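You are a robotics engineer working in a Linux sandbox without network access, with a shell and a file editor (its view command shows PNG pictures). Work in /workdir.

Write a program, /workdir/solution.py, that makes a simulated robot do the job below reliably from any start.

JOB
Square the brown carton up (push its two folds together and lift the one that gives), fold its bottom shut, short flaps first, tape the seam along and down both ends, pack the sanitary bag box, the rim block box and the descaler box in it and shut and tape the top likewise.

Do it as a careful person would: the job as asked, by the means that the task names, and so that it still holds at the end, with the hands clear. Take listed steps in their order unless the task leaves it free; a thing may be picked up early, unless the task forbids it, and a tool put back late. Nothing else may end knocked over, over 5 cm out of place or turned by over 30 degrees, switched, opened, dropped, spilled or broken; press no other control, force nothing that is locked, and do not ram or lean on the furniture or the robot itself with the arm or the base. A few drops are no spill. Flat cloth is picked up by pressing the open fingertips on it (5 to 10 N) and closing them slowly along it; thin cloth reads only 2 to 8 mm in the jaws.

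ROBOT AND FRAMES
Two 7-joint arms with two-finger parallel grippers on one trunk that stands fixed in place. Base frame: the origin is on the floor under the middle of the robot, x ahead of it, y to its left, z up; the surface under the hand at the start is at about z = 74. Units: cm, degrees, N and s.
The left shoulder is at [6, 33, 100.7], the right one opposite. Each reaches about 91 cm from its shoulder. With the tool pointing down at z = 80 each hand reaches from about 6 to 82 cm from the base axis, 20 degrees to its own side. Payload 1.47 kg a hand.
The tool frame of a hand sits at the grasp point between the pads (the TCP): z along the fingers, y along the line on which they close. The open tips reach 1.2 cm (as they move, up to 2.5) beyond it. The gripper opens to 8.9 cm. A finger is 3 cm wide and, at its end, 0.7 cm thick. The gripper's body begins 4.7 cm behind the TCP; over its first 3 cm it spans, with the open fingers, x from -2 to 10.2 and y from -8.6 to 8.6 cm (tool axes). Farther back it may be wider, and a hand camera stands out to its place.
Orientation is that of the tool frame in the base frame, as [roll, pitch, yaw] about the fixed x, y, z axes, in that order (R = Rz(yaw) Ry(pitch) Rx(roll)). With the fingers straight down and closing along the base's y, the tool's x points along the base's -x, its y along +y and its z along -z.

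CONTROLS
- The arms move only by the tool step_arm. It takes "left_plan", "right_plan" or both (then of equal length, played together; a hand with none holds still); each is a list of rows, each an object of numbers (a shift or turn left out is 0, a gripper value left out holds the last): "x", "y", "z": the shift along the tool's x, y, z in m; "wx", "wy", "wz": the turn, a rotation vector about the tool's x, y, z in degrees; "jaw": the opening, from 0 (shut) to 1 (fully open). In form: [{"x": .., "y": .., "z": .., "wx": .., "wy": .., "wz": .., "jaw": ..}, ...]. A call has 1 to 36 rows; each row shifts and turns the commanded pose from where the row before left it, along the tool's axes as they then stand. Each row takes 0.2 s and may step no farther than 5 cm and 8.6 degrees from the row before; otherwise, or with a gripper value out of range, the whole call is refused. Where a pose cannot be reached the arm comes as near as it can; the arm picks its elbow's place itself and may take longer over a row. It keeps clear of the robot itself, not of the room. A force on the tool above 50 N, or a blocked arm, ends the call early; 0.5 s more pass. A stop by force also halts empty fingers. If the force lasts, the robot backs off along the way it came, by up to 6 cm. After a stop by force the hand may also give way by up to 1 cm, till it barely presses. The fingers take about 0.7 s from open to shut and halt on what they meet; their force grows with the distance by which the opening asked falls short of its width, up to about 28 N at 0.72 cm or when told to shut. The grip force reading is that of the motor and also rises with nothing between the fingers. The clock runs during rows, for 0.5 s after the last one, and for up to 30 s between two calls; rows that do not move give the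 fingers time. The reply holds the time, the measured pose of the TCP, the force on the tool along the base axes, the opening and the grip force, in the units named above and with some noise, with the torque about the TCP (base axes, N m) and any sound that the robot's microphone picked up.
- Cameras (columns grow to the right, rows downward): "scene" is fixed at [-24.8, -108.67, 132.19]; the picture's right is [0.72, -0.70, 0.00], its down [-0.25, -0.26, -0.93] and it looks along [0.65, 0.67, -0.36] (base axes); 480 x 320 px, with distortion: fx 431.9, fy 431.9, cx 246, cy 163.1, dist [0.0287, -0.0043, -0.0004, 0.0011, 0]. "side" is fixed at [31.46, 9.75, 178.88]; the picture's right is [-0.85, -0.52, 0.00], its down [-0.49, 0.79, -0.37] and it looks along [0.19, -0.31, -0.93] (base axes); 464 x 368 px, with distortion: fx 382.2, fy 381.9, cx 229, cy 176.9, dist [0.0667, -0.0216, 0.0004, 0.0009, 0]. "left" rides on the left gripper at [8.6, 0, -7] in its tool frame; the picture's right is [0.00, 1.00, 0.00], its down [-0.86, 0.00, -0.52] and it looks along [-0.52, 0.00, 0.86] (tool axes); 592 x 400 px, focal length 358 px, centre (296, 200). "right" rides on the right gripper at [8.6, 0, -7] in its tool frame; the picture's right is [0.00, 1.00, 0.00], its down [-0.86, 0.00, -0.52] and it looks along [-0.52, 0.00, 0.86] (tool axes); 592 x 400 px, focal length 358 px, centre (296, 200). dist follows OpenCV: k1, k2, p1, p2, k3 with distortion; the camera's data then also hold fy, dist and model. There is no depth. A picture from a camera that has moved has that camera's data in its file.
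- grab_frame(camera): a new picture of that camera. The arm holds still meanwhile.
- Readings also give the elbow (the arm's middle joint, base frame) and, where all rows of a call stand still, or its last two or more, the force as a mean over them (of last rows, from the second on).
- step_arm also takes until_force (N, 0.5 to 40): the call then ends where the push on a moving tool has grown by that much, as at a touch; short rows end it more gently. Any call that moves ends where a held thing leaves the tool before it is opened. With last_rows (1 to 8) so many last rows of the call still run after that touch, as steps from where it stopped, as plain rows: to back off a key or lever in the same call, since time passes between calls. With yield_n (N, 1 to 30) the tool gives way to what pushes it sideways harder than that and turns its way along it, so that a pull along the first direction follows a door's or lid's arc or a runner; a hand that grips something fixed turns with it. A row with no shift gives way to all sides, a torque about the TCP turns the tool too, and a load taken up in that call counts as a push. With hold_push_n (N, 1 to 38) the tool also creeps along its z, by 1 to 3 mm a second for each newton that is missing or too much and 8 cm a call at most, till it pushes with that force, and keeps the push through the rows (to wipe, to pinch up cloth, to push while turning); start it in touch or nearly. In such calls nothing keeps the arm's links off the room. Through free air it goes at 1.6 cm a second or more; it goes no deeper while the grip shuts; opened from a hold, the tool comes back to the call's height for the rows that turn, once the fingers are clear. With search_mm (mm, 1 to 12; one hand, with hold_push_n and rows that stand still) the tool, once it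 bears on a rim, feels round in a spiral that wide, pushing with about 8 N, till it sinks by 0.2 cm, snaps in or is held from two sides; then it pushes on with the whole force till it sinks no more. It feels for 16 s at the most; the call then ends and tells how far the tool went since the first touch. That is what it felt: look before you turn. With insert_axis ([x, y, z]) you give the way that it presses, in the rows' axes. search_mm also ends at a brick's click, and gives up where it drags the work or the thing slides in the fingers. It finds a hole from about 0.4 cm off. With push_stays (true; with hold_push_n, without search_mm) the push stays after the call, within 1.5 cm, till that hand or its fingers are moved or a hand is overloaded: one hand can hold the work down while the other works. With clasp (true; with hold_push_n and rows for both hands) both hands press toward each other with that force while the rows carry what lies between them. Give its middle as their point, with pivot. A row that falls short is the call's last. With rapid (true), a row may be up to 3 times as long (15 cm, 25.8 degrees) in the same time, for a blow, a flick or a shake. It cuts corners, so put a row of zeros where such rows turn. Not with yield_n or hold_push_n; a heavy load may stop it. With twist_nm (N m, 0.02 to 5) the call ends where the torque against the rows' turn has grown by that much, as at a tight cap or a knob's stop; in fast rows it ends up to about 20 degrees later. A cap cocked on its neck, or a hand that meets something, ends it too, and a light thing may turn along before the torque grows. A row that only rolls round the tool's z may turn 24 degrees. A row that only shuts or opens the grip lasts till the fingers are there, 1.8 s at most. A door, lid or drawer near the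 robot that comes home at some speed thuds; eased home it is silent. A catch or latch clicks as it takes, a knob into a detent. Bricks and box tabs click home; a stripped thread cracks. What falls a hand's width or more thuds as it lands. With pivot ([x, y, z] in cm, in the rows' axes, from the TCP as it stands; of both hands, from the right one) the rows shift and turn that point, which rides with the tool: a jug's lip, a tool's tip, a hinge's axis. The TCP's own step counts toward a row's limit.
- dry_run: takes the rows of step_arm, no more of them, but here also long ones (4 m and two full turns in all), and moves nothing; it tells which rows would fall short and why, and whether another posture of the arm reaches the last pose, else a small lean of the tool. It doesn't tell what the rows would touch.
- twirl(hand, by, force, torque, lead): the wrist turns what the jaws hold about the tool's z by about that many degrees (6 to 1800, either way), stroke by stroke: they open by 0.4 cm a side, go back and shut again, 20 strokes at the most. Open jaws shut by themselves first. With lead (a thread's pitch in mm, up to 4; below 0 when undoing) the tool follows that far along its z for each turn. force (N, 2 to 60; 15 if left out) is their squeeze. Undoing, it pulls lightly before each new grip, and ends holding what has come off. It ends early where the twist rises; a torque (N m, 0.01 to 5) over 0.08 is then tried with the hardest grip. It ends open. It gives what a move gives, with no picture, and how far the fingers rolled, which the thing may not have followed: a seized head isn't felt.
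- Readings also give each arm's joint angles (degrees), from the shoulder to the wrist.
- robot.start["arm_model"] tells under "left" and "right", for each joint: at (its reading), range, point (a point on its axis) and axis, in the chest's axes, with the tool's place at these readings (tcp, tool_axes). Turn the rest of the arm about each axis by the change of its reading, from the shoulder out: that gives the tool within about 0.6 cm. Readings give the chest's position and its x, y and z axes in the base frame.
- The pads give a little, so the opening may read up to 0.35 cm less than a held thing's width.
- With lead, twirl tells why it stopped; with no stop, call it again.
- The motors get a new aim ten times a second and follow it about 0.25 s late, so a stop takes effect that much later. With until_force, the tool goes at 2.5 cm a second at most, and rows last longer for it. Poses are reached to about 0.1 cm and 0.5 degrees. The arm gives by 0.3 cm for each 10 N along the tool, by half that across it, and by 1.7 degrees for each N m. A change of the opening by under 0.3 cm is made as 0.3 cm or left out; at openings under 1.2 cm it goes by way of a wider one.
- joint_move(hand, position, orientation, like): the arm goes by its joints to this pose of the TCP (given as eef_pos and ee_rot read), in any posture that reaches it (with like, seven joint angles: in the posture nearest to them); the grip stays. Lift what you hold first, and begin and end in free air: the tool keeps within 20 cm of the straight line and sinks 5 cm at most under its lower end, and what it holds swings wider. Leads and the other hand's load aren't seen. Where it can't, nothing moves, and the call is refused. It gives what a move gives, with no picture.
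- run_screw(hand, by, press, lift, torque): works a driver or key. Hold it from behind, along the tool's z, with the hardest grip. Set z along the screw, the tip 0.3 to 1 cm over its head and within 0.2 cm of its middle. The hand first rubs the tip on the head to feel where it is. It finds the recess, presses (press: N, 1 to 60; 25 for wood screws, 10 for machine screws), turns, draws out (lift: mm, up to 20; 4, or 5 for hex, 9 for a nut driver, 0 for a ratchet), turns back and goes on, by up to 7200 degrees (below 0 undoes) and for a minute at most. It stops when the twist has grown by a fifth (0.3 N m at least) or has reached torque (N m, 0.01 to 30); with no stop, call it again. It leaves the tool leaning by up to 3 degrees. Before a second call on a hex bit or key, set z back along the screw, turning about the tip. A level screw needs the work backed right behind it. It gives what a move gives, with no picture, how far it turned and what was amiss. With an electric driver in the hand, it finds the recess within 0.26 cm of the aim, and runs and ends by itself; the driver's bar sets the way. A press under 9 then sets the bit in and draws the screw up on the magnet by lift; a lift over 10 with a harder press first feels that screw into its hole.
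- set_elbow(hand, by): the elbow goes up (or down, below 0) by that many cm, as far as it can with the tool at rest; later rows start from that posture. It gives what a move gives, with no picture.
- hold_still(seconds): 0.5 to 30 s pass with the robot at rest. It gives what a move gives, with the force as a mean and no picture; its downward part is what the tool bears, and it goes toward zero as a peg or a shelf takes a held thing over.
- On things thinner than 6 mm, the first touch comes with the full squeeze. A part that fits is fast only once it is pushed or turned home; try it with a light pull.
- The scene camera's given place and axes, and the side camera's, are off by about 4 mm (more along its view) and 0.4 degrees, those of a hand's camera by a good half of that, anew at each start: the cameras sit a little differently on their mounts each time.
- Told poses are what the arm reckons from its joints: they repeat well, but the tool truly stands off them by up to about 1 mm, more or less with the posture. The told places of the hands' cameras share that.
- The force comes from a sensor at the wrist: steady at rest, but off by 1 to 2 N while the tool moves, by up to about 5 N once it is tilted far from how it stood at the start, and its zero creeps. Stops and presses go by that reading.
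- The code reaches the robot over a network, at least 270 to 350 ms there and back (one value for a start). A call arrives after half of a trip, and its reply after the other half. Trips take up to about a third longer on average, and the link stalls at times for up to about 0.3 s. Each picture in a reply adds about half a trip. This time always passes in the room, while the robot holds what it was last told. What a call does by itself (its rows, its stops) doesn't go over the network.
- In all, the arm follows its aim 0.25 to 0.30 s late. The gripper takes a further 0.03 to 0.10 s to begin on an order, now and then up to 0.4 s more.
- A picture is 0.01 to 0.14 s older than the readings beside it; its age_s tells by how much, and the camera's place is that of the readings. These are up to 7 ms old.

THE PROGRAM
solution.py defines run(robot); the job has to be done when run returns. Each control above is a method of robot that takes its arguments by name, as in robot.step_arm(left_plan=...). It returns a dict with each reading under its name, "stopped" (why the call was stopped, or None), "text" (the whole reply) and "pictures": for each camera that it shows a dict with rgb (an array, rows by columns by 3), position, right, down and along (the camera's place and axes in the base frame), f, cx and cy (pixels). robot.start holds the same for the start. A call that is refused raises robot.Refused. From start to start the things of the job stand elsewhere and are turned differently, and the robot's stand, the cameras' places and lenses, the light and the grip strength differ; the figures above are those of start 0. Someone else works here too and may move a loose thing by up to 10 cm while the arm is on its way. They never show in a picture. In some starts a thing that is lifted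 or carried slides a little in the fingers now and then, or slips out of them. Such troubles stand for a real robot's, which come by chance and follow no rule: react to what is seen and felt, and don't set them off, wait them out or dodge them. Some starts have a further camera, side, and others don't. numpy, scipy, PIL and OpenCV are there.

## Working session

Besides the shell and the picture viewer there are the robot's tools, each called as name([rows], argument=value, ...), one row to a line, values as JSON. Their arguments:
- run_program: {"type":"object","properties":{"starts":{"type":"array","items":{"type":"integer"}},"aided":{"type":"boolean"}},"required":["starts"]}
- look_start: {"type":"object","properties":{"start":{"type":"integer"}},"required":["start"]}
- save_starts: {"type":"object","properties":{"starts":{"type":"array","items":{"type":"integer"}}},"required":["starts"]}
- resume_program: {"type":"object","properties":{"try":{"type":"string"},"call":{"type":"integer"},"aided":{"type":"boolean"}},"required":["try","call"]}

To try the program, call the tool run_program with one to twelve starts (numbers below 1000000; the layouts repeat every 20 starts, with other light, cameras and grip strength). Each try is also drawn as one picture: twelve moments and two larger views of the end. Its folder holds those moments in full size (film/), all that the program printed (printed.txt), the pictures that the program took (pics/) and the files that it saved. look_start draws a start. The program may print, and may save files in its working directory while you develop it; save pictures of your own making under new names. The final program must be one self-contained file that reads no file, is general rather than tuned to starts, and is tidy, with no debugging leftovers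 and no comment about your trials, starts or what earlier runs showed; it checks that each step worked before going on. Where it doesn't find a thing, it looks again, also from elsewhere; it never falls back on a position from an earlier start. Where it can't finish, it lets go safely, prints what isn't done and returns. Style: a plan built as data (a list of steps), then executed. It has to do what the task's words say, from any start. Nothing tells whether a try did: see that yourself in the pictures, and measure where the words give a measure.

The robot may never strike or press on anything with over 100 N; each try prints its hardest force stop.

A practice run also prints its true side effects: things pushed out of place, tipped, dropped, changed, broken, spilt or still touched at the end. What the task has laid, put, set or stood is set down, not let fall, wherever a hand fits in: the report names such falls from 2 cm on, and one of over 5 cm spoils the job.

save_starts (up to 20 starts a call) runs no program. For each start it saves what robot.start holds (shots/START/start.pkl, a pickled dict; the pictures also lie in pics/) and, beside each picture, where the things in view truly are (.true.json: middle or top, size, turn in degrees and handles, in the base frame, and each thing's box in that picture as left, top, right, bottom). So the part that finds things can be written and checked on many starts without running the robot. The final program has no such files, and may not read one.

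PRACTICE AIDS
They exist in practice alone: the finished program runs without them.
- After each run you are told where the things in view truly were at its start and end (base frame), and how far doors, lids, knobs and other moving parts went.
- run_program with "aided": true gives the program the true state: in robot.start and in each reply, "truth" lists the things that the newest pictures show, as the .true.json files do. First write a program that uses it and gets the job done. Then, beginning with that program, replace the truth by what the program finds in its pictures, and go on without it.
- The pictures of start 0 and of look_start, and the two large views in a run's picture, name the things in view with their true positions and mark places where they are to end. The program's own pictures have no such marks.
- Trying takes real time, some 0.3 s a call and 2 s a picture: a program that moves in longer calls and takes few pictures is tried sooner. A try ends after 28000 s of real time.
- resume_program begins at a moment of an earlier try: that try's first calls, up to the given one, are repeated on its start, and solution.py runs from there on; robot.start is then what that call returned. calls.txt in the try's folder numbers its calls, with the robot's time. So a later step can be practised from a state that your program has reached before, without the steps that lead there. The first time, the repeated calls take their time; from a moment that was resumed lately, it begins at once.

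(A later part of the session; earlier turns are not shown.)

View /workdir/v/a.png

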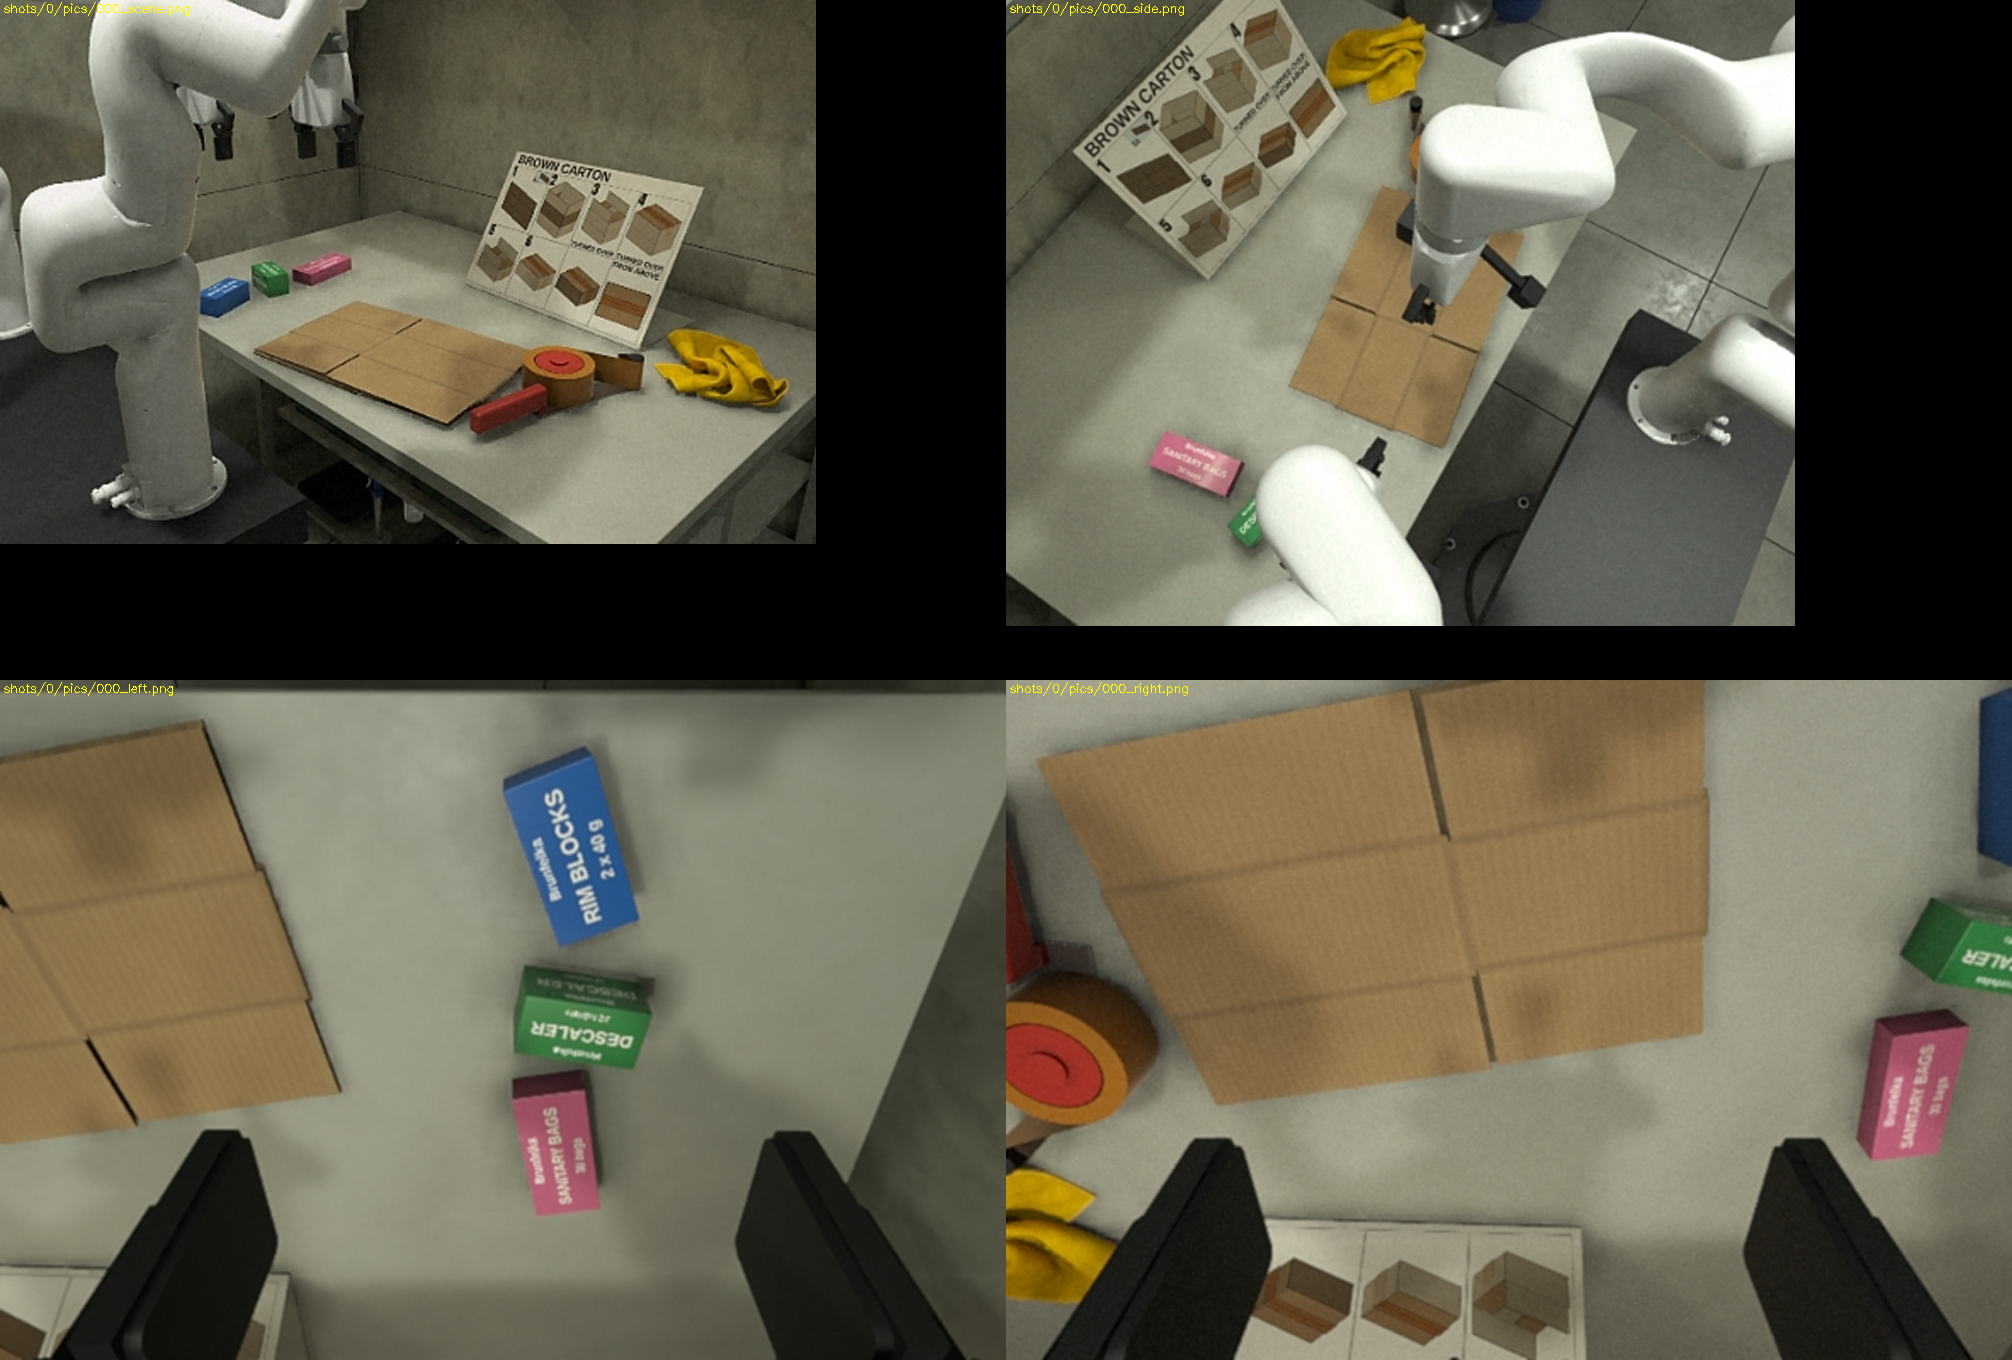

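View /workdir/v/b.png

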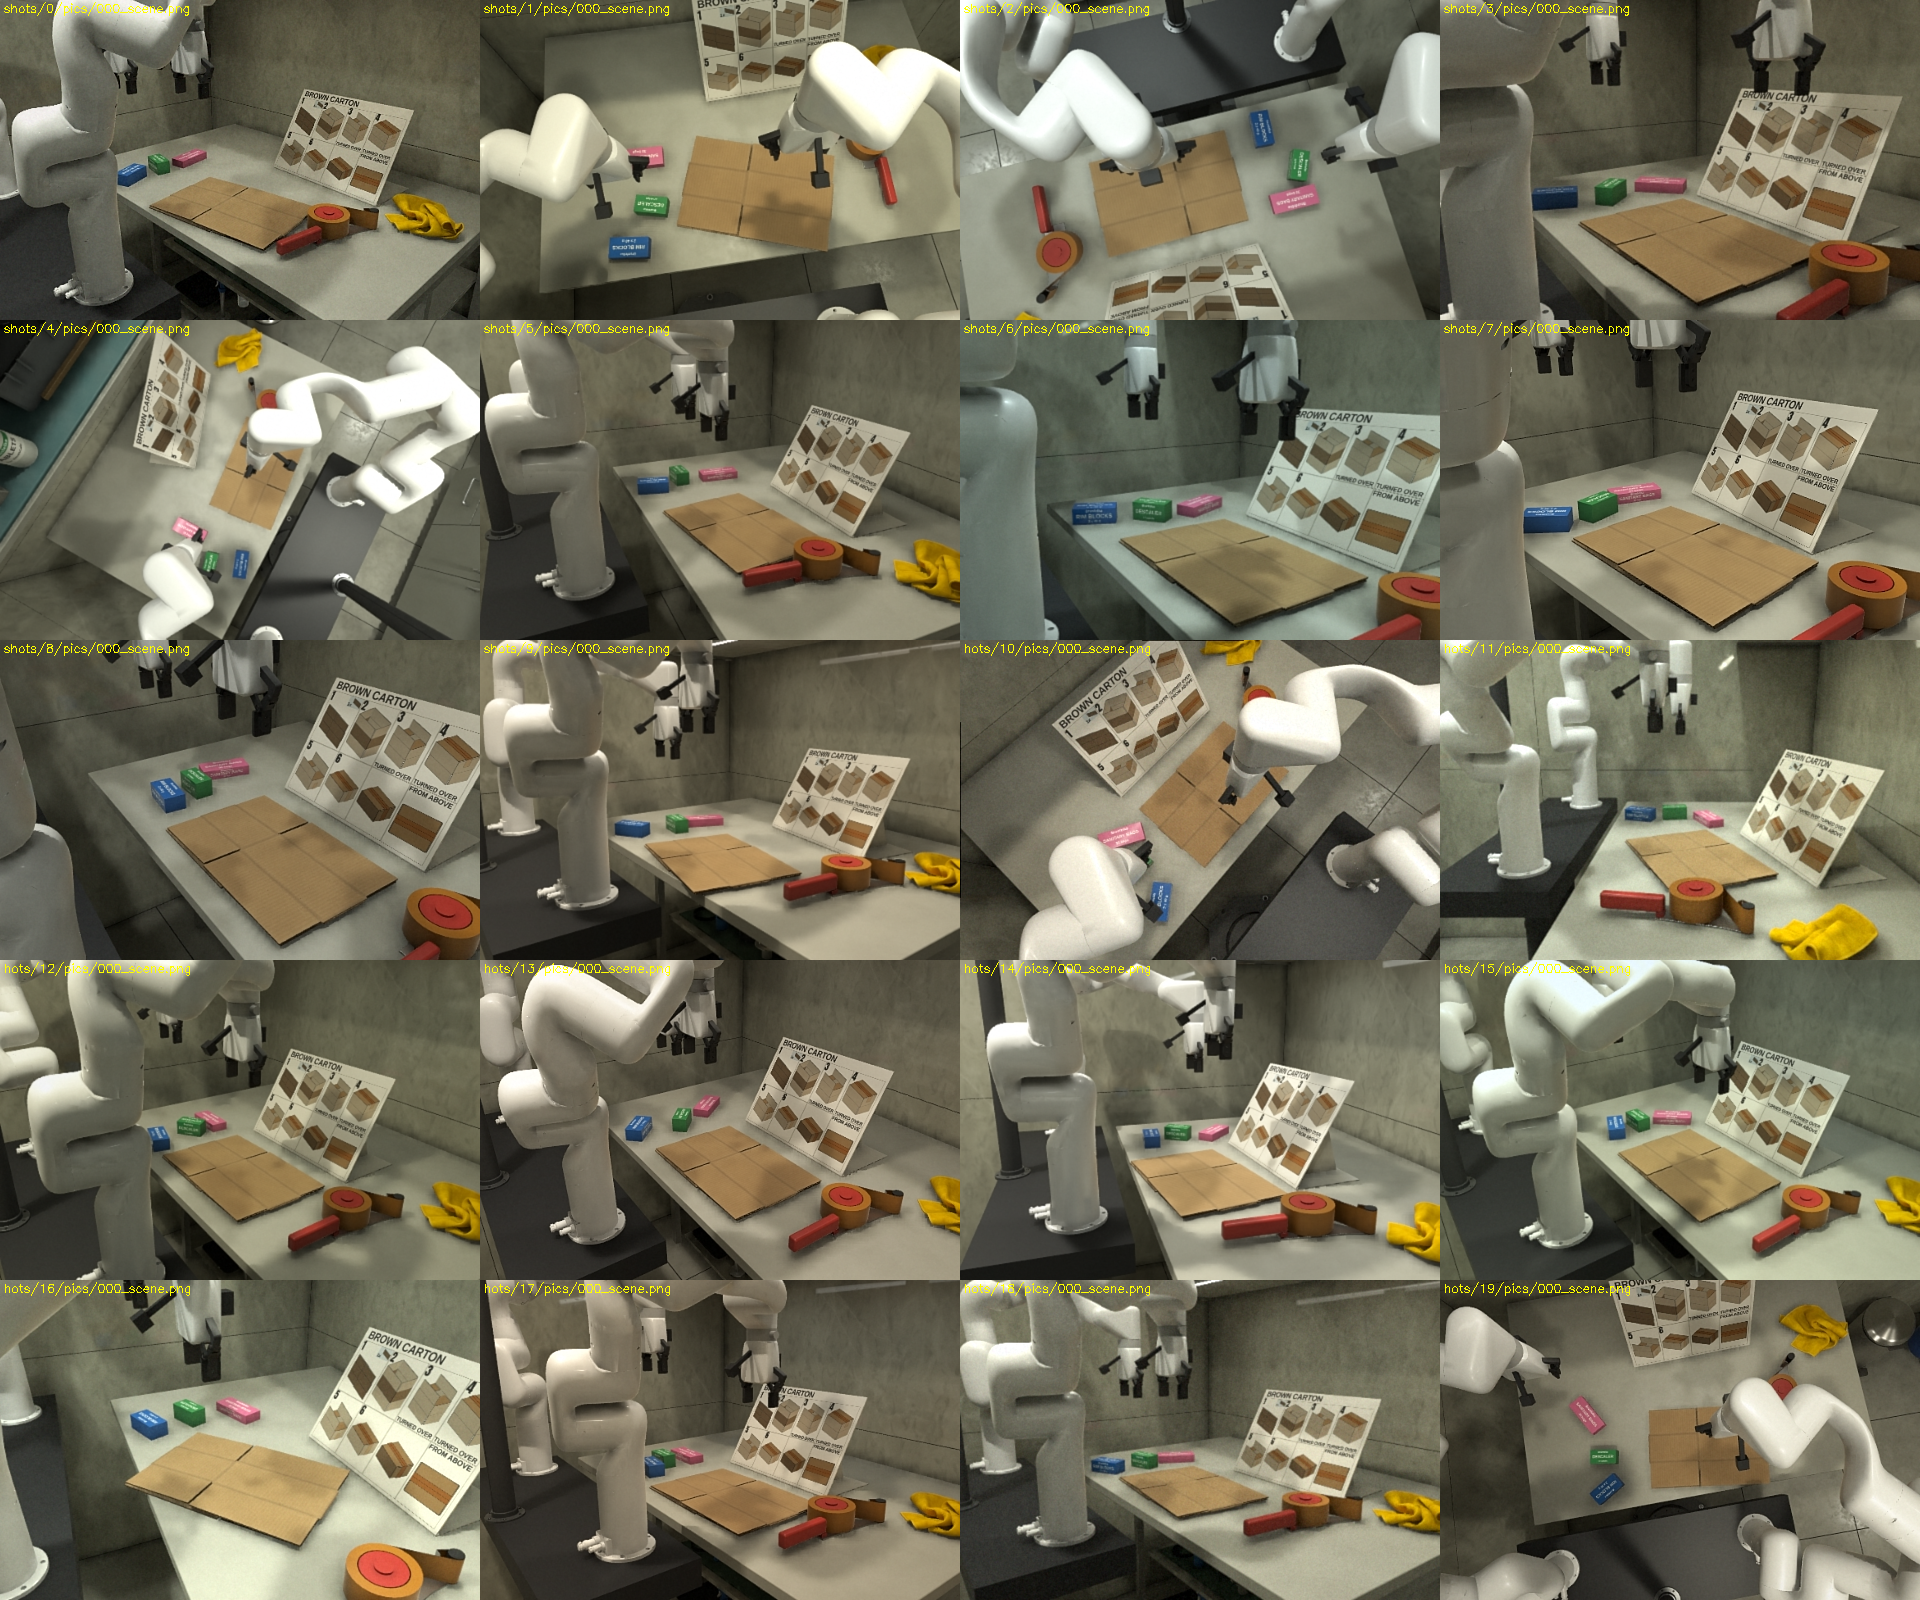

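View /workdir/v/c.png

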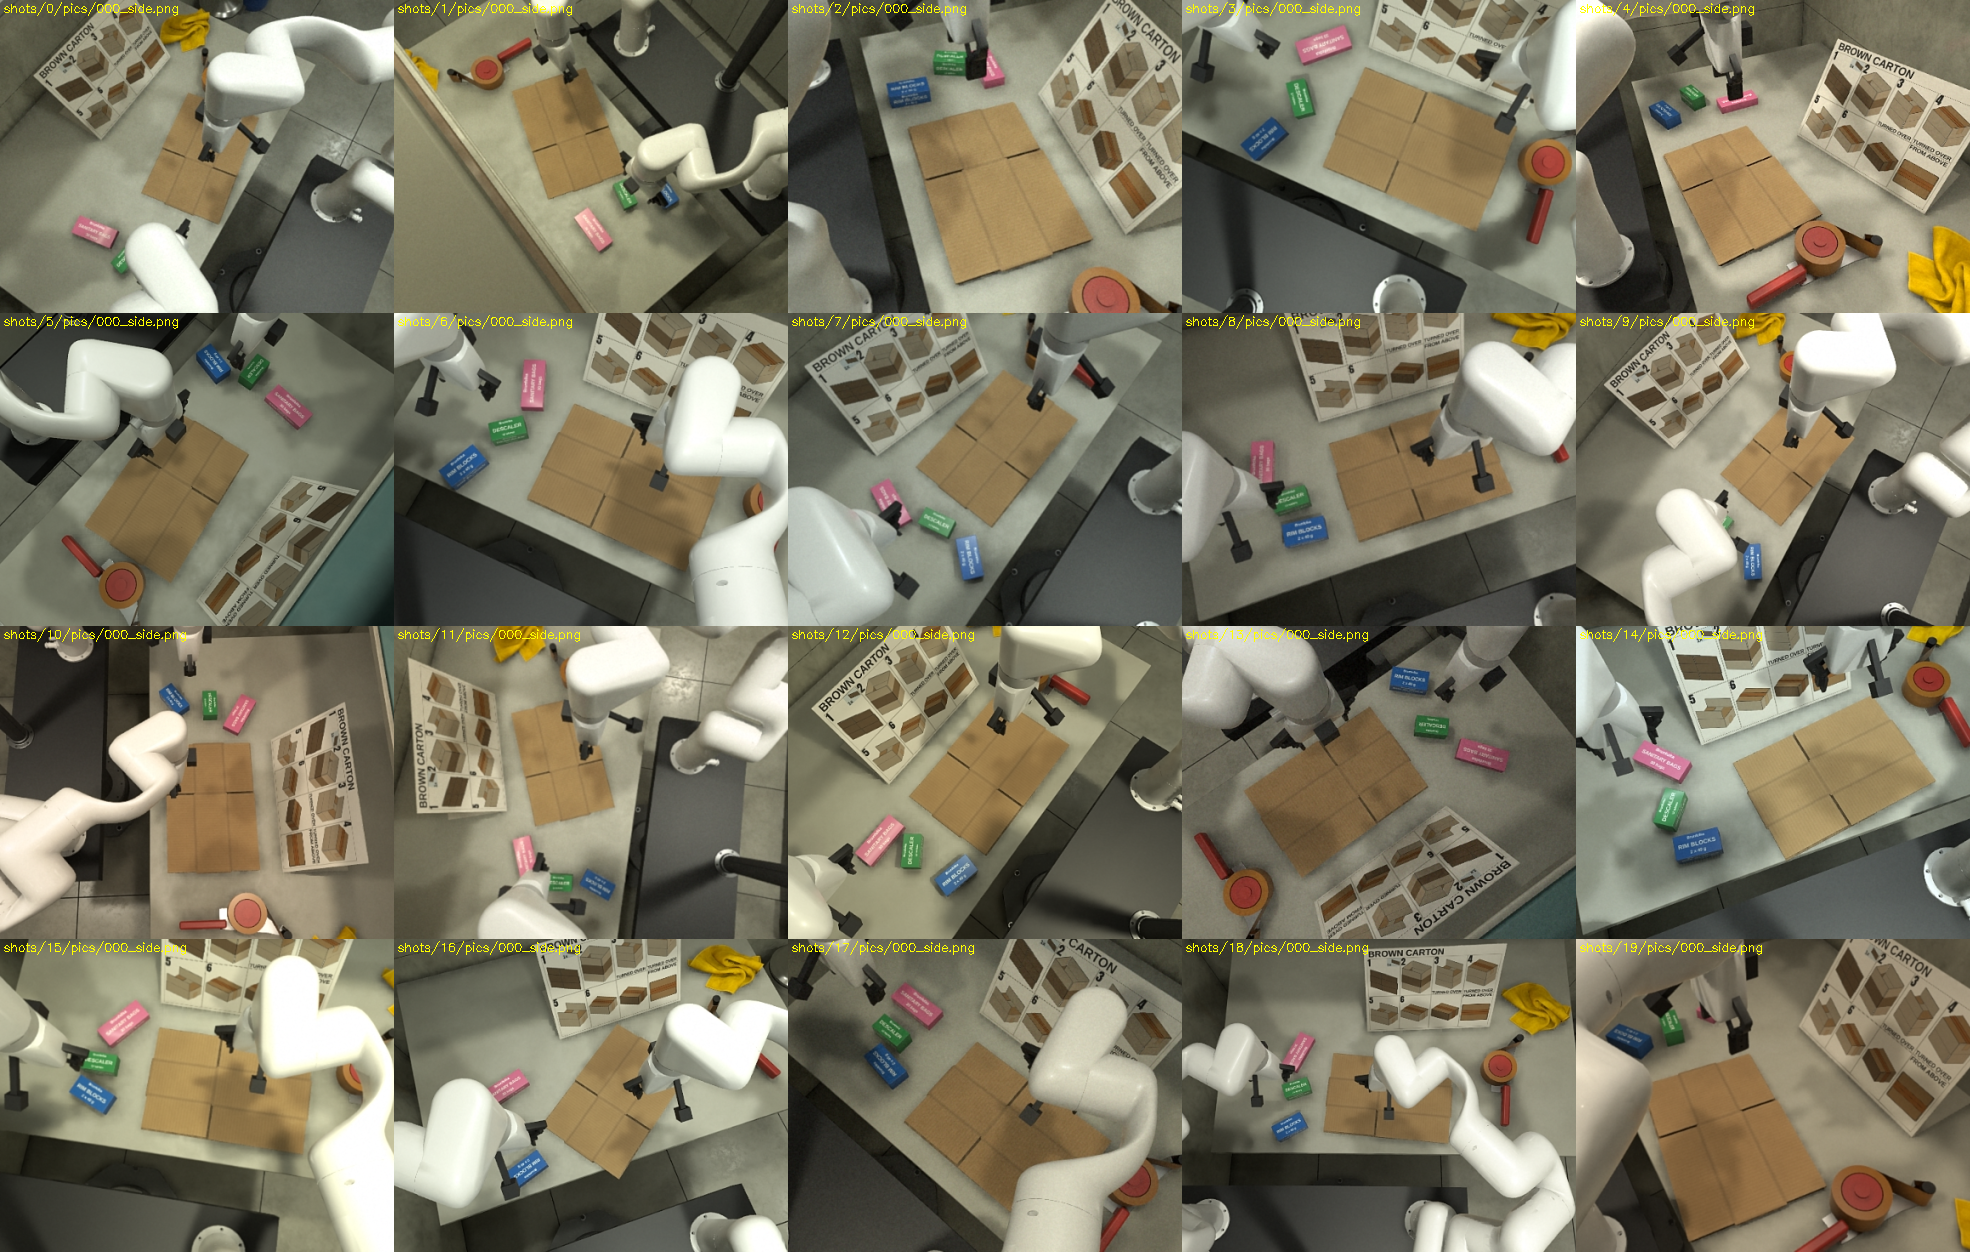

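```bash
cd /workdir; python3 -c "
import json,glob,pickle
names=set()
for s in range(20):
    T={}
    for f in glob.glob(f'shots/{s}/pics/*.true.json'):
        for t in json.load(open(f))['things']: T[t['name']]=t; names.add(t['name'])
    d=pickle.load(open(f'shots/{s}/start.pkl','rb'))
    print(s, ' | '.join(f\"{n[:5]} {T[n]['centre']} {T[n]['size']} {T[n]['yaw']}\" for n in ['brown carton','sanitary bag box','rim block box','descaler box'] if n in T))
    print('    ',d['left_eef_pos'],d['right_eef_pos'],d['chest position'], T['brown carton inside']['size'], T['brown carton left wall']['now'])
print(names)
"; python3 -c "
import json,glob
T={}
for f in glob.glob('/workdir/shots/1/pics/*.true.json'):
    for t in json.load(open(f))['things']: T[t['name']]=t
for t in T.values(): print(t)
"
```

```text
0 brown [48.3, -17.5, 74.2] [24.0, 10.1, 0.4] -81.0 | sanit [64.4, 13.7, 75.4] [13.0, 5.5, 2.8] -170.0 | rim b [39.8, 13.3, 76.0] [10.0, 5.2, 4.0] -159.0 | desca [51.5, 14.5, 76.3] [8.5, 4.6, 4.6] -100.0
     [38.06, 9.29, 106.11] [42.13, -19.19, 108.75] [-0.01, 0.02, 100.7] [22.8, 15.8] 2.0
1 brown [47.6, -11.6, 74.2] [24.0, 10.1, 0.4] -108.0 | sanit [58.8, 11.9, 75.4] [13.0, 5.5, 2.8] 88.0 | rim b [33.9, 16.1, 76.0] [10.0, 5.2, 4.0] 83.0 | desca [44.2, 9.6, 76.3] [8.5, 4.6, 4.6] 77.0
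     [44.41, 13.02, 101.55] [42.52, -24.76, 108.54] [0.0, -0.01, 100.71] [22.8, 15.8] 2.0
2 brown [40.5, -6.5, 74.2] [24.0, 10.1, 0.4] -90.0 | sanit [51.5, 19.0, 75.4] [13.0, 5.5, 2.8] -90.0 | rim b [29.8, 15.5, 76.0] [10.0, 5.2, 4.0] -4.0 | desca [42.7, 22.7, 76.3] [8.5, 4.6, 4.6] -23.0
     [43.99, 25.93, 103.61] [36.8, -13.59, 107.8] [-0.01, 0.01, 100.7] [22.8, 15.8] 2.0
3 brown [41.5, -14.0, 74.2] [24.0, 10.1, 0.4] -88.0 | sanit [55.2, 9.5, 75.4] [13.0, 5.5, 2.8] 135.0 | rim b [28.0, 12.6, 76.0] [10.0, 5.2, 4.0] 157.0 | desca [40.5, 8.8, 76.3] [8.5, 4.6, 4.6] -140.0
     [43.47, 15.99, 102.96] [55.83, -31.1, 102.56] [0.0, 0.0, 100.69] [22.8, 15.8] 2.0
4 brown [38.8, -15.3, 74.2] [24.0, 10.1, 0.4] -84.0 | sanit [52.4, 10.3, 75.4] [13.0, 5.5, 2.8] -178.0 | rim b [28.5, 11.9, 76.0] [10.0, 5.2, 4.0] 111.0 | desca [39.0, 17.3, 76.3] [8.5, 4.6, 4.6] -73.0
     [44.45, 12.89, 104.08] [40.56, -22.28, 104.76] [0.01, -0.03, 100.72] [22.8, 15.8] 2.0
5 brown [46.7, -14.5, 74.2] [24.0, 10.1, 0.4] -83.0 | sanit [58.7, 16.7, 75.4] [13.0, 5.5, 2.8] -6.0 | rim b [33.9, 13.3, 76.0] [10.0, 5.2, 4.0] 166.0 | desca [44.7, 18.6, 76.3] [8.5, 4.6, 4.6] -89.0
     [45.01, 10.77, 99.75] [43.12, -16.95, 100.16] [0.0, -0.0, 100.7] [22.8, 15.8] 2.0
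6 brown [45.5, -16.5, 74.2] [24.0, 10.1, 0.4] -90.0 | sanit [58.9, 6.5, 75.4] [13.0, 5.5, 2.8] 23.0 | rim b [32.6, 11.9, 76.0] [10.0, 5.2, 4.0] -24.0 | desca [45.1, 6.4, 76.3] [8.5, 4.6, 4.6] -51.0
     [45.03, 10.59, 99.45] [49.62, -29.91, 98.48] [-0.01, -0.01, 100.7] [22.8, 15.8] 2.0
7 brown [48.2, -11.6, 74.2] [24.0, 10.1, 0.4] -92.0 | sanit [60.2, 11.7, 75.4] [13.0, 5.5, 2.8] -22.0 | rim b [35.1, 10.3, 76.0] [10.0, 5.2, 4.0] 139.0 | desca [47.0, 8.4, 76.3] [8.5, 4.6, 4.6] -169.0
     [46.08, 20.88, 107.15] [39.76, -23.63, 107.41] [0.01, -0.0, 100.71] [22.8, 15.8] 2.0
8 brown [50.5, -6.5, 74.2] [24.0, 10.1, 0.4] -90.0 | sanit [62.8, 22.9, 75.4] [13.0, 5.5, 2.8] -14.0 | rim b [43.0, 16.7, 76.0] [10.0, 5.2, 4.0] -95.0 | desca [51.5, 18.0, 76.3] [8.5, 4.6, 4.6] -90.0
     [45.45, 23.1, 100.45] [43.41, -16.11, 104.14] [0.0, 0.01, 100.7] [22.8, 15.8] 2.0
9 brown [42.9, -20.4, 74.2] [24.0, 10.1, 0.4] -101.0 | sanit [60.0, 4.9, 75.4] [13.0, 5.5, 2.8] 159.0 | rim b [34.3, 7.2, 76.0] [10.0, 5.2, 4.0] 123.0 | desca [48.5, 3.6, 76.3] [8.5, 4.6, 4.6] -96.0
     [46.03, 4.41, 99.47] [38.29, -25.88, 108.63] [0.01, -0.01, 100.7] [22.8, 15.8] 2.0
10 brown [50.5, -16.5, 74.2] [24.0, 10.1, 0.4] -90.0 | sanit [61.2, 4.8, 75.4] [13.0, 5.5, 2.8] -121.0 | rim b [39.9, 10.3, 76.0] [10.0, 5.2, 4.0] -54.0 | desca [51.5, 8.0, 76.3] [8.5, 4.6, 4.6] -90.0
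     [45.25, 9.77, 102.91] [40.51, -22.4, 102.81] [0.01, -0.0, 100.7] [22.8, 15.8] 2.0
11 brown [45.4, -17.0, 74.2] [24.0, 10.1, 0.4] -67.0 | sanit [54.0, 9.2, 75.4] [13.0, 5.5, 2.8] -66.0 | rim b [30.1, 13.3, 76.0] [10.0, 5.2, 4.0] -18.0 | desca [42.2, 14.7, 76.3] [8.5, 4.6, 4.6] -173.0
     [44.58, 12.44, 105.65] [39.16, -24.66, 109.29] [-0.0, -0.0, 100.7] [22.8, 15.8] 2.0
12 brown [45.5, -1.5, 74.2] [24.0, 10.1, 0.4] -90.0 | sanit [56.5, 24.0, 75.4] [13.0, 5.5, 2.8] -90.0 | rim b [34.8, 18.9, 76.0] [10.0, 5.2, 4.0] -103.0 | desca [47.7, 21.2, 76.3] [8.5, 4.6, 4.6] -54.0
     [48.78, 35.71, 103.67] [44.0, -14.48, 103.01] [0.0, -0.02, 100.71] [22.8, 15.8] 2.0
13 brown [45.5, -21.5, 74.2] [24.0, 10.1, 0.4] -90.0 | sanit [60.5, 6.5, 75.4] [13.0, 5.5, 2.8] -143.0 | rim b [32.8, 2.8, 76.0] [10.0, 5.2, 4.0] 46.0 | desca [46.7, -0.1, 76.3] [8.5, 4.6, 4.6] -132.0
     [46.06, 4.84, 99.54] [38.85, -25.05, 106.24] [0.02, 0.01, 100.71] [22.8, 15.8] 2.0
14 brown [36.4, -9.8, 74.2] [24.0, 10.1, 0.4] -82.0 | sanit [53.8, 19.7, 75.4] [13.0, 5.5, 2.8] -136.0 | rim b [30.8, 17.2, 76.0] [10.0, 5.2, 4.0] -96.0 | desca [40.8, 20.8, 76.3] [8.5, 4.6, 4.6] -34.0
     [47.54, 22.64, 98.69] [42.47, -18.43, 107.16] [0.01, 0.02, 100.68] [22.8, 15.8] 2.0
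15 brown [45.5, -21.5, 74.2] [24.0, 10.1, 0.4] -90.0 | sanit [58.2, -0.6, 75.4] [13.0, 5.5, 2.8] -40.0 | rim b [38.3, 3.2, 76.0] [10.0, 5.2, 4.0] -113.0 | desca [46.5, 3.0, 76.3] [8.5, 4.6, 4.6] -90.0
     [39.05, 3.35, 106.64] [48.54, -32.98, 100.25] [-0.0, -0.01, 100.69] [22.8, 15.8] 2.0
16 brown [45.6, -15.7, 74.2] [24.0, 10.1, 0.4] -53.0 | sanit [63.4, 8.9, 75.4] [13.0, 5.5, 2.8] -72.0 | rim b [38.1, 8.8, 76.0] [10.0, 5.2, 4.0] 109.0 | desca [49.7, 10.8, 76.3] [8.5, 4.6, 4.6] 111.0
     [38.48, 7.42, 107.95] [42.38, -26.71, 102.44] [-0.01, 0.0, 100.71] [22.8, 15.8] 2.0
17 brown [40.7, -15.8, 74.2] [24.0, 10.1, 0.4] -90.0 | sanit [51.5, 14.0, 75.4] [13.0, 5.5, 2.8] -90.0 | rim b [34.3, 8.1, 76.0] [10.0, 5.2, 4.0] 82.0 | desca [41.5, 13.0, 76.3] [8.5, 4.6, 4.6] -90.0
     [37.89, 9.79, 107.02] [46.83, -29.15, 101.01] [-0.0, 0.0, 100.71] [22.8, 15.8] 2.0
18 brown [45.9, -13.5, 74.2] [24.0, 10.1, 0.4] -95.0 | sanit [60.1, 8.7, 75.4] [13.0, 5.5, 2.8] 154.0 | rim b [34.4, 9.9, 76.0] [10.0, 5.2, 4.0] -61.0 | desca [47.1, 8.3, 76.3] [8.5, 4.6, 4.6] -71.0
     [44.71, 11.96, 99.32] [41.19, -20.91, 101.99] [0.01, 0.0, 100.69] [22.8, 15.8] 2.0
19 sanit [55.3, 16.6, 75.4] [13.0, 5.5, 2.8] -150.0 | rim b [29.2, 13.5, 76.0] [10.0, 5.2, 4.0] 122.0 | desca [39.9, 12.8, 76.3] [8.5, 4.6, 4.6] -99.0
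     [62.84, 21.61, 98.45] [38.64, -25.53, 105.74] [-0.0, -0.01, 100.69] [22.8, 15.8] 2.0
{'red tape gun', 'brown carton left bottom flap', 'brown carton back wall', 'brown carton right bottom flap', 'brown carton right top flap', 'brown carton front bottom flap', 'sanitary bag box', 'brown carton left top flap', 'brown carton inside', 'brown carton left wall', 'brown carton right wall', 'carton leaflet', 'brown carton', 'brown carton front top flap', 'descaler box', 'brown carton back top flap', 'brown carton back bottom flap', 'rim block box'}
{'name': 'brown carton', 'centre': [47.6, -11.6, 74.2], 'size': [24.0, 10.1, 0.4], 'yaw': -108.0, 'tilt': 0, 'foot_top_z': [74.0, 74.3], 'box': [158, 113, 176, 202]}
{'name': 'sanitary bag box', 'centre': [58.8, 11.9, 75.4], 'size': [13.0, 5.5, 2.8], 'yaw': 88.0, 'tilt': 0, 'foot_top_z': [74.0, 76.8], 'box': [223, 198, 347, 255]}
{'name': 'brown carton inside', 'top': [43.4, -10.2, 82.8], 'size': [22.8, 15.8], 'yaw': -108.0}
{'name': 'rim block box', 'centre': [33.9, 16.1, 76.0], 'size': [10.0, 5.2, 4.0], 'yaw': 83.0, 'tilt': 0, 'foot_top_z': [74.0, 78.0], 'box': [352, 0, 399, 7]}
{'name': 'descaler box', 'centre': [44.2, 9.6, 76.3], 'size': [8.5, 4.6, 4.6], 'yaw': 77.0, 'tilt': 0, 'foot_top_z': [74.0, 78.6], 'box': [199, 54, 309, 140]}
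{'name': 'brown carton left bottom flap', 'centre': [40.2, -5.4, 74.9], 'handles': [[36.0, -7.0, 75.0]], 'moves': 'turns', 'axis': [-0.31, -0.95, 0.03], 'pivot': [44.3, -6.8, 74.9], 'now': 0.0, 'shut_open': [90.0, 0.0], 'box': [0, 0, 184, 120]}
{'name': 'brown carton back wall', 'centre': [42.4, -27.7, 75.2], 'moves': 'turns', 'axis': [-0.95, 0.31, 0.0], 'pivot': [38.6, -39.1, 75.0], 'now': 178.0, 'shut_open': [90.0, 0.0]}
{'name': 'brown carton left wall', 'centre': [48.7, -8.2, 74.9], 'moves': 'turns', 'axis': [-0.95, 0.31, 0.0], 'pivot': [46.1, -16.3, 75.0], 'now': 2.0, 'shut_open': [90.0, 0.0], 'box': [0, 72, 174, 201]}
{'name': 'brown carton back bottom flap', 'centre': [33.4, -24.8, 75.2], 'handles': [[28.9, -27.4, 75.2]], 'moves': 'turns', 'axis': [-0.31, -0.95, 0.0], 'pivot': [37.5, -26.1, 75.2], 'now': 0.0, 'shut_open': [90.0, 0.0]}
{'name': 'brown carton back top flap', 'centre': [51.3, -30.6, 75.2], 'handles': [[54.6, -31.7, 75.2]], 'moves': 'turns', 'axis': [0.31, 0.95, 0.0], 'pivot': [47.2, -29.3, 75.2], 'now': 0.0, 'shut_open': [90.0, 0.0]}
{'name': 'brown carton front bottom flap', 'centre': [38.7, -8.7, 74.2], 'handles': [[36.6, -3.9, 74.2]], 'moves': 'turns', 'axis': [0.31, 0.95, 0.0], 'pivot': [42.8, -10.0, 74.2], 'now': 0.0, 'shut_open': [90.0, 0.0], 'box': [110, 0, 186, 114]}
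{'name': 'brown carton left top flap', 'centre': [57.3, -11.0, 74.9], 'handles': [[60.6, -12.1, 74.9]], 'moves': 'turns', 'axis': [0.31, 0.95, -0.03], 'pivot': [53.2, -9.7, 74.9], 'now': 0.0, 'shut_open': [90.0, 0.0], 'box': [0, 162, 158, 258]}
{'name': 'brown carton front top flap', 'centre': [56.6, -14.5, 74.2], 'handles': [[59.9, -15.6, 74.2]], 'moves': 'turns', 'axis': [-0.31, -0.95, 0.0], 'pivot': [52.5, -13.1, 74.2], 'now': 0.0, 'shut_open': [90.0, 0.0], 'box': [149, 201, 159, 259]}
{'name': 'red tape gun', 'centre': [50.7, -53.5, 76.9], 'size': [30.7, 12.5, 5.8], 'yaw': -4.0, 'tilt': 0, 'foot_top_z': [74.0, 79.8], 'handles': [[41.3, -54.6, 76.9]]}
```

```bash
cd /workdir; cat > lib0.py <<'E'
import numpy as np, cv2, time, json, pickle
from scipy.spatial.transform import Rotation as Rot
np.set_printoptions(precision=2, suppress=True, linewidth=160)
def V(*a): return np.array(a,float)
def unit(v): v=np.asarray(v,float); return v/np.linalg.norm(v)
def frame(z,x):
    z=unit(z); x=np.asarray(x,float); x=unit(x-z*(x@z)); return np.column_stack([x,np.cross(z,x),z])
def rot(axis,deg): return Rot.from_rotvec(unit(axis)*np.radians(deg)).as_matrix()
DOWN=frame((0,0,-1),(-1,0,0))
class Bot:
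    def __init__(s,robot):
        s.r=robot; s.last=robot.start; s.n=0
    def pose(s,h):
        return V(*s.last[h+'_eef_pos']), Rot.from_euler('xyz',s.last[h+'_ee_rot'],degrees=True).as_matrix()
    def rows(s,p,R,way,n=None,step=4.0,turn=8.0):
        out=[]
        for w in way:
            q,Q=w[0],w[1]; j=w[2] if len(w)>2 else None
            rv=Rot.from_matrix(R.T@Q).as_rotvec()
            k=n or max(1,int(np.ceil(max(np.linalg.norm(q-p)/step,np.degrees(np.linalg.norm(rv))/turn))))
            d=(q-p)/k; dR=Rot.from_rotvec(rv/k).as_matrix(); wv=np.degrees(rv/k)
            for i in range(k):
                t=R.T@d/100
                row=dict(x=t[0],y=t[1],z=t[2],wx=wv[0],wy=wv[1],wz=wv[2])
                if j is not None: row['jaw']=j
                out.append({a:float(b) for a,b in row.items()}); R=R@dR
            p,R=q,Q
        return out
    def move(s,h,*way,step=4.0,turn=8.0,**kw):
        rows=s.rows(*s.pose(h),way,step=step,turn=turn)
        for i in range(0,len(rows),36):
            s.last=s.r.step_arm(**{h+'_plan':rows[i:i+36]},**kw)
            if s.last['stopped']: break
        s.say(h); return s.last
    def say(s,h):
        L=s.last
        print(f"t={L['clock']} {h} p={L[h+'_eef_pos']} r={L[h+'_ee_rot']} F={L[h+'_contact_force']} w={L[h+'_gripper_width']} g={L[h+'_grasp_force']} stop={L['stopped']} pics={list(L.get('pictures',{}))}")
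    def pic(s,c):
        return s.r.grab_frame(camera=c)
E
cat > t.py <<'E'
def run(robot):
    b=Bot(robot)
    print(robot.start.get('truth'))
    t0=time.time()
    r=b.move('right',(V(50,-55,105),DOWN))
    print(r['text'], r.keys(), time.time()-t0)
    r=b.pic('right'); print(r.keys(), r['text'], r.get('truth'), time.time()-t0)
    R=rot((0,1,0),-30)@DOWN
    b.move('right',(V(62,-35,100),R)); b.pic('right')
    b.move('right',(V(66,-42,97),R)); b.pic('right')
    b.move('right',(V(66,-25,97),R)); b.pic('right')
    r=b.pic('scene'); print(r.get('truth'))
E
cat lib0.py t.py > solution.py; python3 -c "
import json,glob
for s in range(20):
  T={}
  for f in glob.glob(f'/workdir/shots/{s}/pics/*.true.json'):
    for t in json.load(open(f))['things']: T[t['name']]=t
  print(s,[ (T[n]['centre'],T[n]['size'],T[n]['yaw'],T[n].get('handles')) for n in ['red tape gun','carton leaflet','brown carton'] if n in T])
"
```

```text
0 [([48.3, -17.5, 74.2], [24.0, 10.1, 0.4], -81.0, None)]
1 [([50.7, -53.5, 76.9], [30.7, 12.5, 5.8], -4.0, [[41.3, -54.6, 76.9]]), ([47.6, -11.6, 74.2], [24.0, 10.1, 0.4], -108.0, None)]
2 [([40.5, -6.5, 74.2], [24.0, 10.1, 0.4], -90.0, None)]
3 [([46.8, -52.1, 76.9], [30.7, 12.5, 5.8], 6.0, [[37.7, -54.7, 76.9]]), ([70.0, -21.2, 87.3], [42.0, 19.3, 26.5], -88.0, None), ([41.5, -14.0, 74.2], [24.0, 10.1, 0.4], -88.0, None)]
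4 [([38.8, -15.3, 74.2], [24.0, 10.1, 0.4], -84.0, None)]
5 [([51.1, -49.4, 76.9], [30.7, 12.5, 5.8], -5.0, [[41.6, -50.2, 76.9]]), ([46.7, -14.5, 74.2], [24.0, 10.1, 0.4], -83.0, None)]
6 [([75.5, -25.0, 87.3], [42.0, 19.3, 26.5], -90.0, None), ([45.5, -16.5, 74.2], [24.0, 10.1, 0.4], -90.0, None)]
7 [([48.2, -11.6, 74.2], [24.0, 10.1, 0.4], -92.0, None)]
8 [([50.5, -6.5, 74.2], [24.0, 10.1, 0.4], -90.0, None)]
9 [([42.9, -20.4, 74.2], [24.0, 10.1, 0.4], -101.0, None)]
10 [([80.5, -25.0, 87.3], [42.0, 19.3, 26.5], -90.0, None), ([50.5, -16.5, 74.2], [24.0, 10.1, 0.4], -90.0, None)]
11 [([45.4, -17.0, 74.2], [24.0, 10.1, 0.4], -67.0, None)]
12 [([45.5, -1.5, 74.2], [24.0, 10.1, 0.4], -90.0, None)]
13 [([45.5, -21.5, 74.2], [24.0, 10.1, 0.4], -90.0, None)]
14 [([66.4, -10.8, 87.3], [42.0, 19.3, 26.5], -86.0, None), ([36.4, -9.8, 74.2], [24.0, 10.1, 0.4], -82.0, None)]
15 [([75.5, -30.0, 87.3], [42.0, 19.3, 26.5], -90.0, None), ([45.5, -21.5, 74.2], [24.0, 10.1, 0.4], -90.0, None)]
16 [([45.6, -15.7, 74.2], [24.0, 10.1, 0.4], -53.0, None)]
17 [([45.5, -52.9, 76.9], [30.7, 12.5, 5.8], 0.0, [[36.1, -54.7, 76.9]]), ([70.5, -20.0, 87.3], [42.0, 19.3, 26.5], -90.0, None), ([40.7, -15.8, 74.2], [24.0, 10.1, 0.4], -90.0, None)]
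18 [([45.9, -13.5, 74.2], [24.0, 10.1, 0.4], -95.0, None)]
19 [([48.0, -51.3, 76.9], [30.7, 12.5, 5.8], 3.0, [[38.8, -53.5, 76.9]])]
```

run_program(starts=[0], aided=true)

```text
start 0: the program ran to its end; ended at 13 s after 9 calls; force stops 0; side effects: none; picture: runs/002_start0/film.png
truly, at the start (base frame, cm): brown carton middle [48.3, -17.5, 74.2], turned -81.0 degrees; sanitary bag box middle [64.4, 13.7, 75.4], turned -170.0 degrees; brown carton inside top [43.9, -18.2, 82.8], turned -81.0 degrees; rim block box middle [39.8, 13.3, 76.0], turned -159.0 degrees; descaler box middle [51.5, 14.5, 76.3], turned -100.0 degrees; brown carton left bottom flap middle [38.8, -15.5, 74.9], turned to 0.0 degrees (shut 90.0, open 0.0); brown carton front bottom flap middle [39.0, -19.0, 74.2], turned to 0.0 degrees (shut 90.0, open 0.0); brown carton left wall middle [47.7, -14.0, 74.9], turned to 2.0 degrees (shut 90.0, open 0.0); brown carton left top flap middle [56.6, -12.6, 74.9], turned to 0.0 degrees (shut 90.0, open 0.0); brown carton back bottom flap middle [41.7, -35.8, 75.2], turned to 0.0 degrees (shut 90.0, open 0.0); brown carton back wall middle [51.0, -34.3, 75.2], turned to 178.0 degrees (shut 90.0, open 0.0); brown carton front top flap middle [57.5, -16.0, 74.2], turned to 0.0 degrees (shut 90.0, open 0.0); brown carton right bottom flap middle [42.7, -39.2, 74.5], turned to -0.0 degrees (shut 90.0, open 0.0); brown carton right wall middle [51.6, -37.7, 74.5], turned to 2.0 degrees (shut 90.0, open 0.0); brown carton back top flap middle [60.3, -32.7, 75.2], turned to 0.0 degrees (shut 90.0, open 0.0)
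truly, at the end (base frame, cm): brown carton middle [48.3, -17.5, 74.2], turned -81.0 degrees; sanitary bag box middle [64.4, 13.7, 75.4], turned -170.0 degrees; brown carton inside top [43.9, -18.2, 82.8], turned -81.0 degrees; rim block box middle [39.8, 13.3, 76.0], turned -159.0 degrees; descaler box middle [51.5, 14.5, 76.3], turned -100.0 degrees; brown carton back top flap middle [60.3, -32.7, 75.2], turned to 0.0 degrees (shut 90.0, open 0.0); brown carton front top flap middle [57.5, -16.0, 74.2], turned to 0.0 degrees (shut 90.0, open 0.0); brown carton left top flap middle [56.6, -12.6, 74.9], turned to 0.0 degrees (shut 90.0, open 0.0); brown carton back wall middle [51.0, -34.3, 75.2], turned to 178.0 degrees (shut 90.0, open 0.0); brown carton right wall middle [51.6, -37.7, 74.5], turned to 2.0 degrees (shut 90.0, open 0.0); carton leaflet middle [91.2, -33.3, 87.3], turned -92.0 degrees; brown carton left wall middle [47.7, -14.0, 74.9], turned to 2.0 degrees (shut 90.0, open 0.0); brown carton back bottom flap middle [41.7, -35.8, 75.2], turned to 0.0 degrees (shut 90.0, open 0.0); red tape gun middle [55.7, -52.7, 76.9], turned -9.0 degrees; brown carton right bottom flap middle [42.7, -39.2, 74.5], turned to -0.0 degrees (shut 90.0, open 0.0); brown carton front bottom flap middle [39.0, -19.0, 74.2], turned to 0.0 degrees (shut 90.0, open 0.0)
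truly, parts that move: brown carton left bottom flap turns from 90 (shut) to 0 (open) degrees: 0 at the start, 0 to 0 on the way, 0 at the end; brown carton front bottom flap turns from 90 (shut) to 0 (open) degrees: 0 at the start, 0 to 0 on the way, 0 at the end; brown carton left wall turns from 90 (shut) to 0 (open) degrees: 2 at the start, 2 to 2 on the way, 2 at the end; brown carton left top flap turns from 90 (shut) to 0 (open) degrees: 0 at the start, 0 to 0 on the way, 0 at the end; brown carton back bottom flap turns from 90 (shut) to 0 (open) degrees: 0 at the start, 0 to 0 on the way, 0 at the end; brown carton back wall turns from 90 (shut) to 0 (open) degrees: 178 at the start, 178 to 178 on the way, 178 at the end; brown carton front top flap turns from 90 (shut) to 0 (open) degrees: 0 at the start, 0 to 0 on the way, 0 at the end; brown carton right bottom flap turns from 90 (shut) to 0 (open) degrees: -0 at the start, -0 to -0 on the way, -0 at the end
'size': [22.8, 15.8], 'yaw': -81.0}, {'name': 'rim block box', 'centre': [39.8, 13.3, 76.0], 'size': [10.0, 5.2, 4.0], 'yaw': -159.0, 'tilt': 0, 'foot_top_z': [74.0, 78.0]}, {'name': 'descaler box', 'centre': [51.5, 14.5, 76.3], 'size': [8.5, 4.6, 4.6], 'yaw': -100.0, 'tilt': 0, 'foot_top_z': [74.0, 78.6]}, {'name': 'brown carton back top flap', 'centre': [60.3, -32.7, 75.2], 'handles': [[63.7, -32.2, 75.2]], 'moves': 'turns', 'axis': [-0.16, 0.99, 0.0], 'pivot': [56.0, -33.4, 75.2], 'now': 0.0, 'shut_open': [90.0, 0.0]}, {'name': 'brown carton front top flap', 'centre': [57.5, -16.0, 74.2], 'handles': [[60.9, -15.4, 74.2]], 'moves': 'turns', 'axis': [0.16, -0.99, 0.0], 'pivot': [53.3, -16.7, 74.2], 'now': 0.0, 'shut_open': [90.0, 0.0]}, {'name': 'brown carton left top flap', 'centre': [56.6, -12.6, 74.9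], 'handles': [[60.0, -12.0, 74.9]], 'moves': 'turns', 'axis': [-0.16, 0.99, -0.03], 'pivot': [52.3, -13.3, 74.9], 'now': 0.0, 'shut_open': [90.0, 0.0]}, {'name': 'brown carton back wall', 'centre': [51.0, -34.3, 75.2], 'moves': 'turns', 'axis': [-0.99, -0.16, 0.0], 'pivot': [52.9, -46.1, 75.0], 'now': 178.0, 'shut_open': [90.0, 0.0]}, {'name': 'brown carton right wall', 'centre': [51.6, -37.7, 74.5], 'moves': 'turns', 'axis': [-0.99, -0.16, 0.0], 'pivot': [50.2, -29.3, 74.3], 'now': 2.0, 'shut_open': [90.0, 0.0]}, {'name': 'carton leaflet', 'centre': [91.2, -33.3, 87.3], 'size': [42.0, 19.3, 26.5], 'yaw': -92.0, 'tilt': 0, 'foot_top_z': [74.0, 100.5]}, {'name': 'brown carton left wall', 'centre': [47.7, -14.0, 74.9], 'moves': 'turns', 'axis': [-0.99, -0.16, 0.0], 'pivot': [49.1, -22.4, 75.0], 'now': 2.0, 'shut_open': [90.0, 0.0]}, {'name': 'brown carton back bottom flap', 'centre': [41.7, -35.8, 75.2], 'handles': [[38.9, -40.2, 75.2]], 'moves': 'turns', 'axis': [0.16, -0.99, 0.0], 'pivot': [46.0, -35.1, 75.2], 'now': 0.0, 'shut_open': [90.0, 0.0]}, {'name': 'red tape gun', 'centre': [55.7, -52.7, 76.9], 'size': [30.7, 12.5, 5.8], 'yaw': -9.0, 'tilt': 0, 'foot_top_z': [74.0, 79.8], 'handles': [[46.2, -53.0, 76.9]]}, {'name': 'brown carton right bottom flap', 'centre': [42.7, -39.2, 74.5], 'handles': [[38.8, -37.0, 74.4]], 'moves': 'turns', 'axis': [-0.16, 0.99, -0.03], 'pivot': [47.0, -38.5, 74.5], 'now': -0.0, 'shut_open': [90.0, 0.0]}, {'name': 'brown carton front bottom flap', 'centre': [39.0, -19.0, 74.2], 'handles': [[34.9, -15.7, 74.2]], 'moves': 'turns', 'axis': [-0.16, 0.99, 0.0], 'pivot': [43.3, -18.3, 74.2], 'now': 0.0, 'shut_open': [90.0, 0.0]}]
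```

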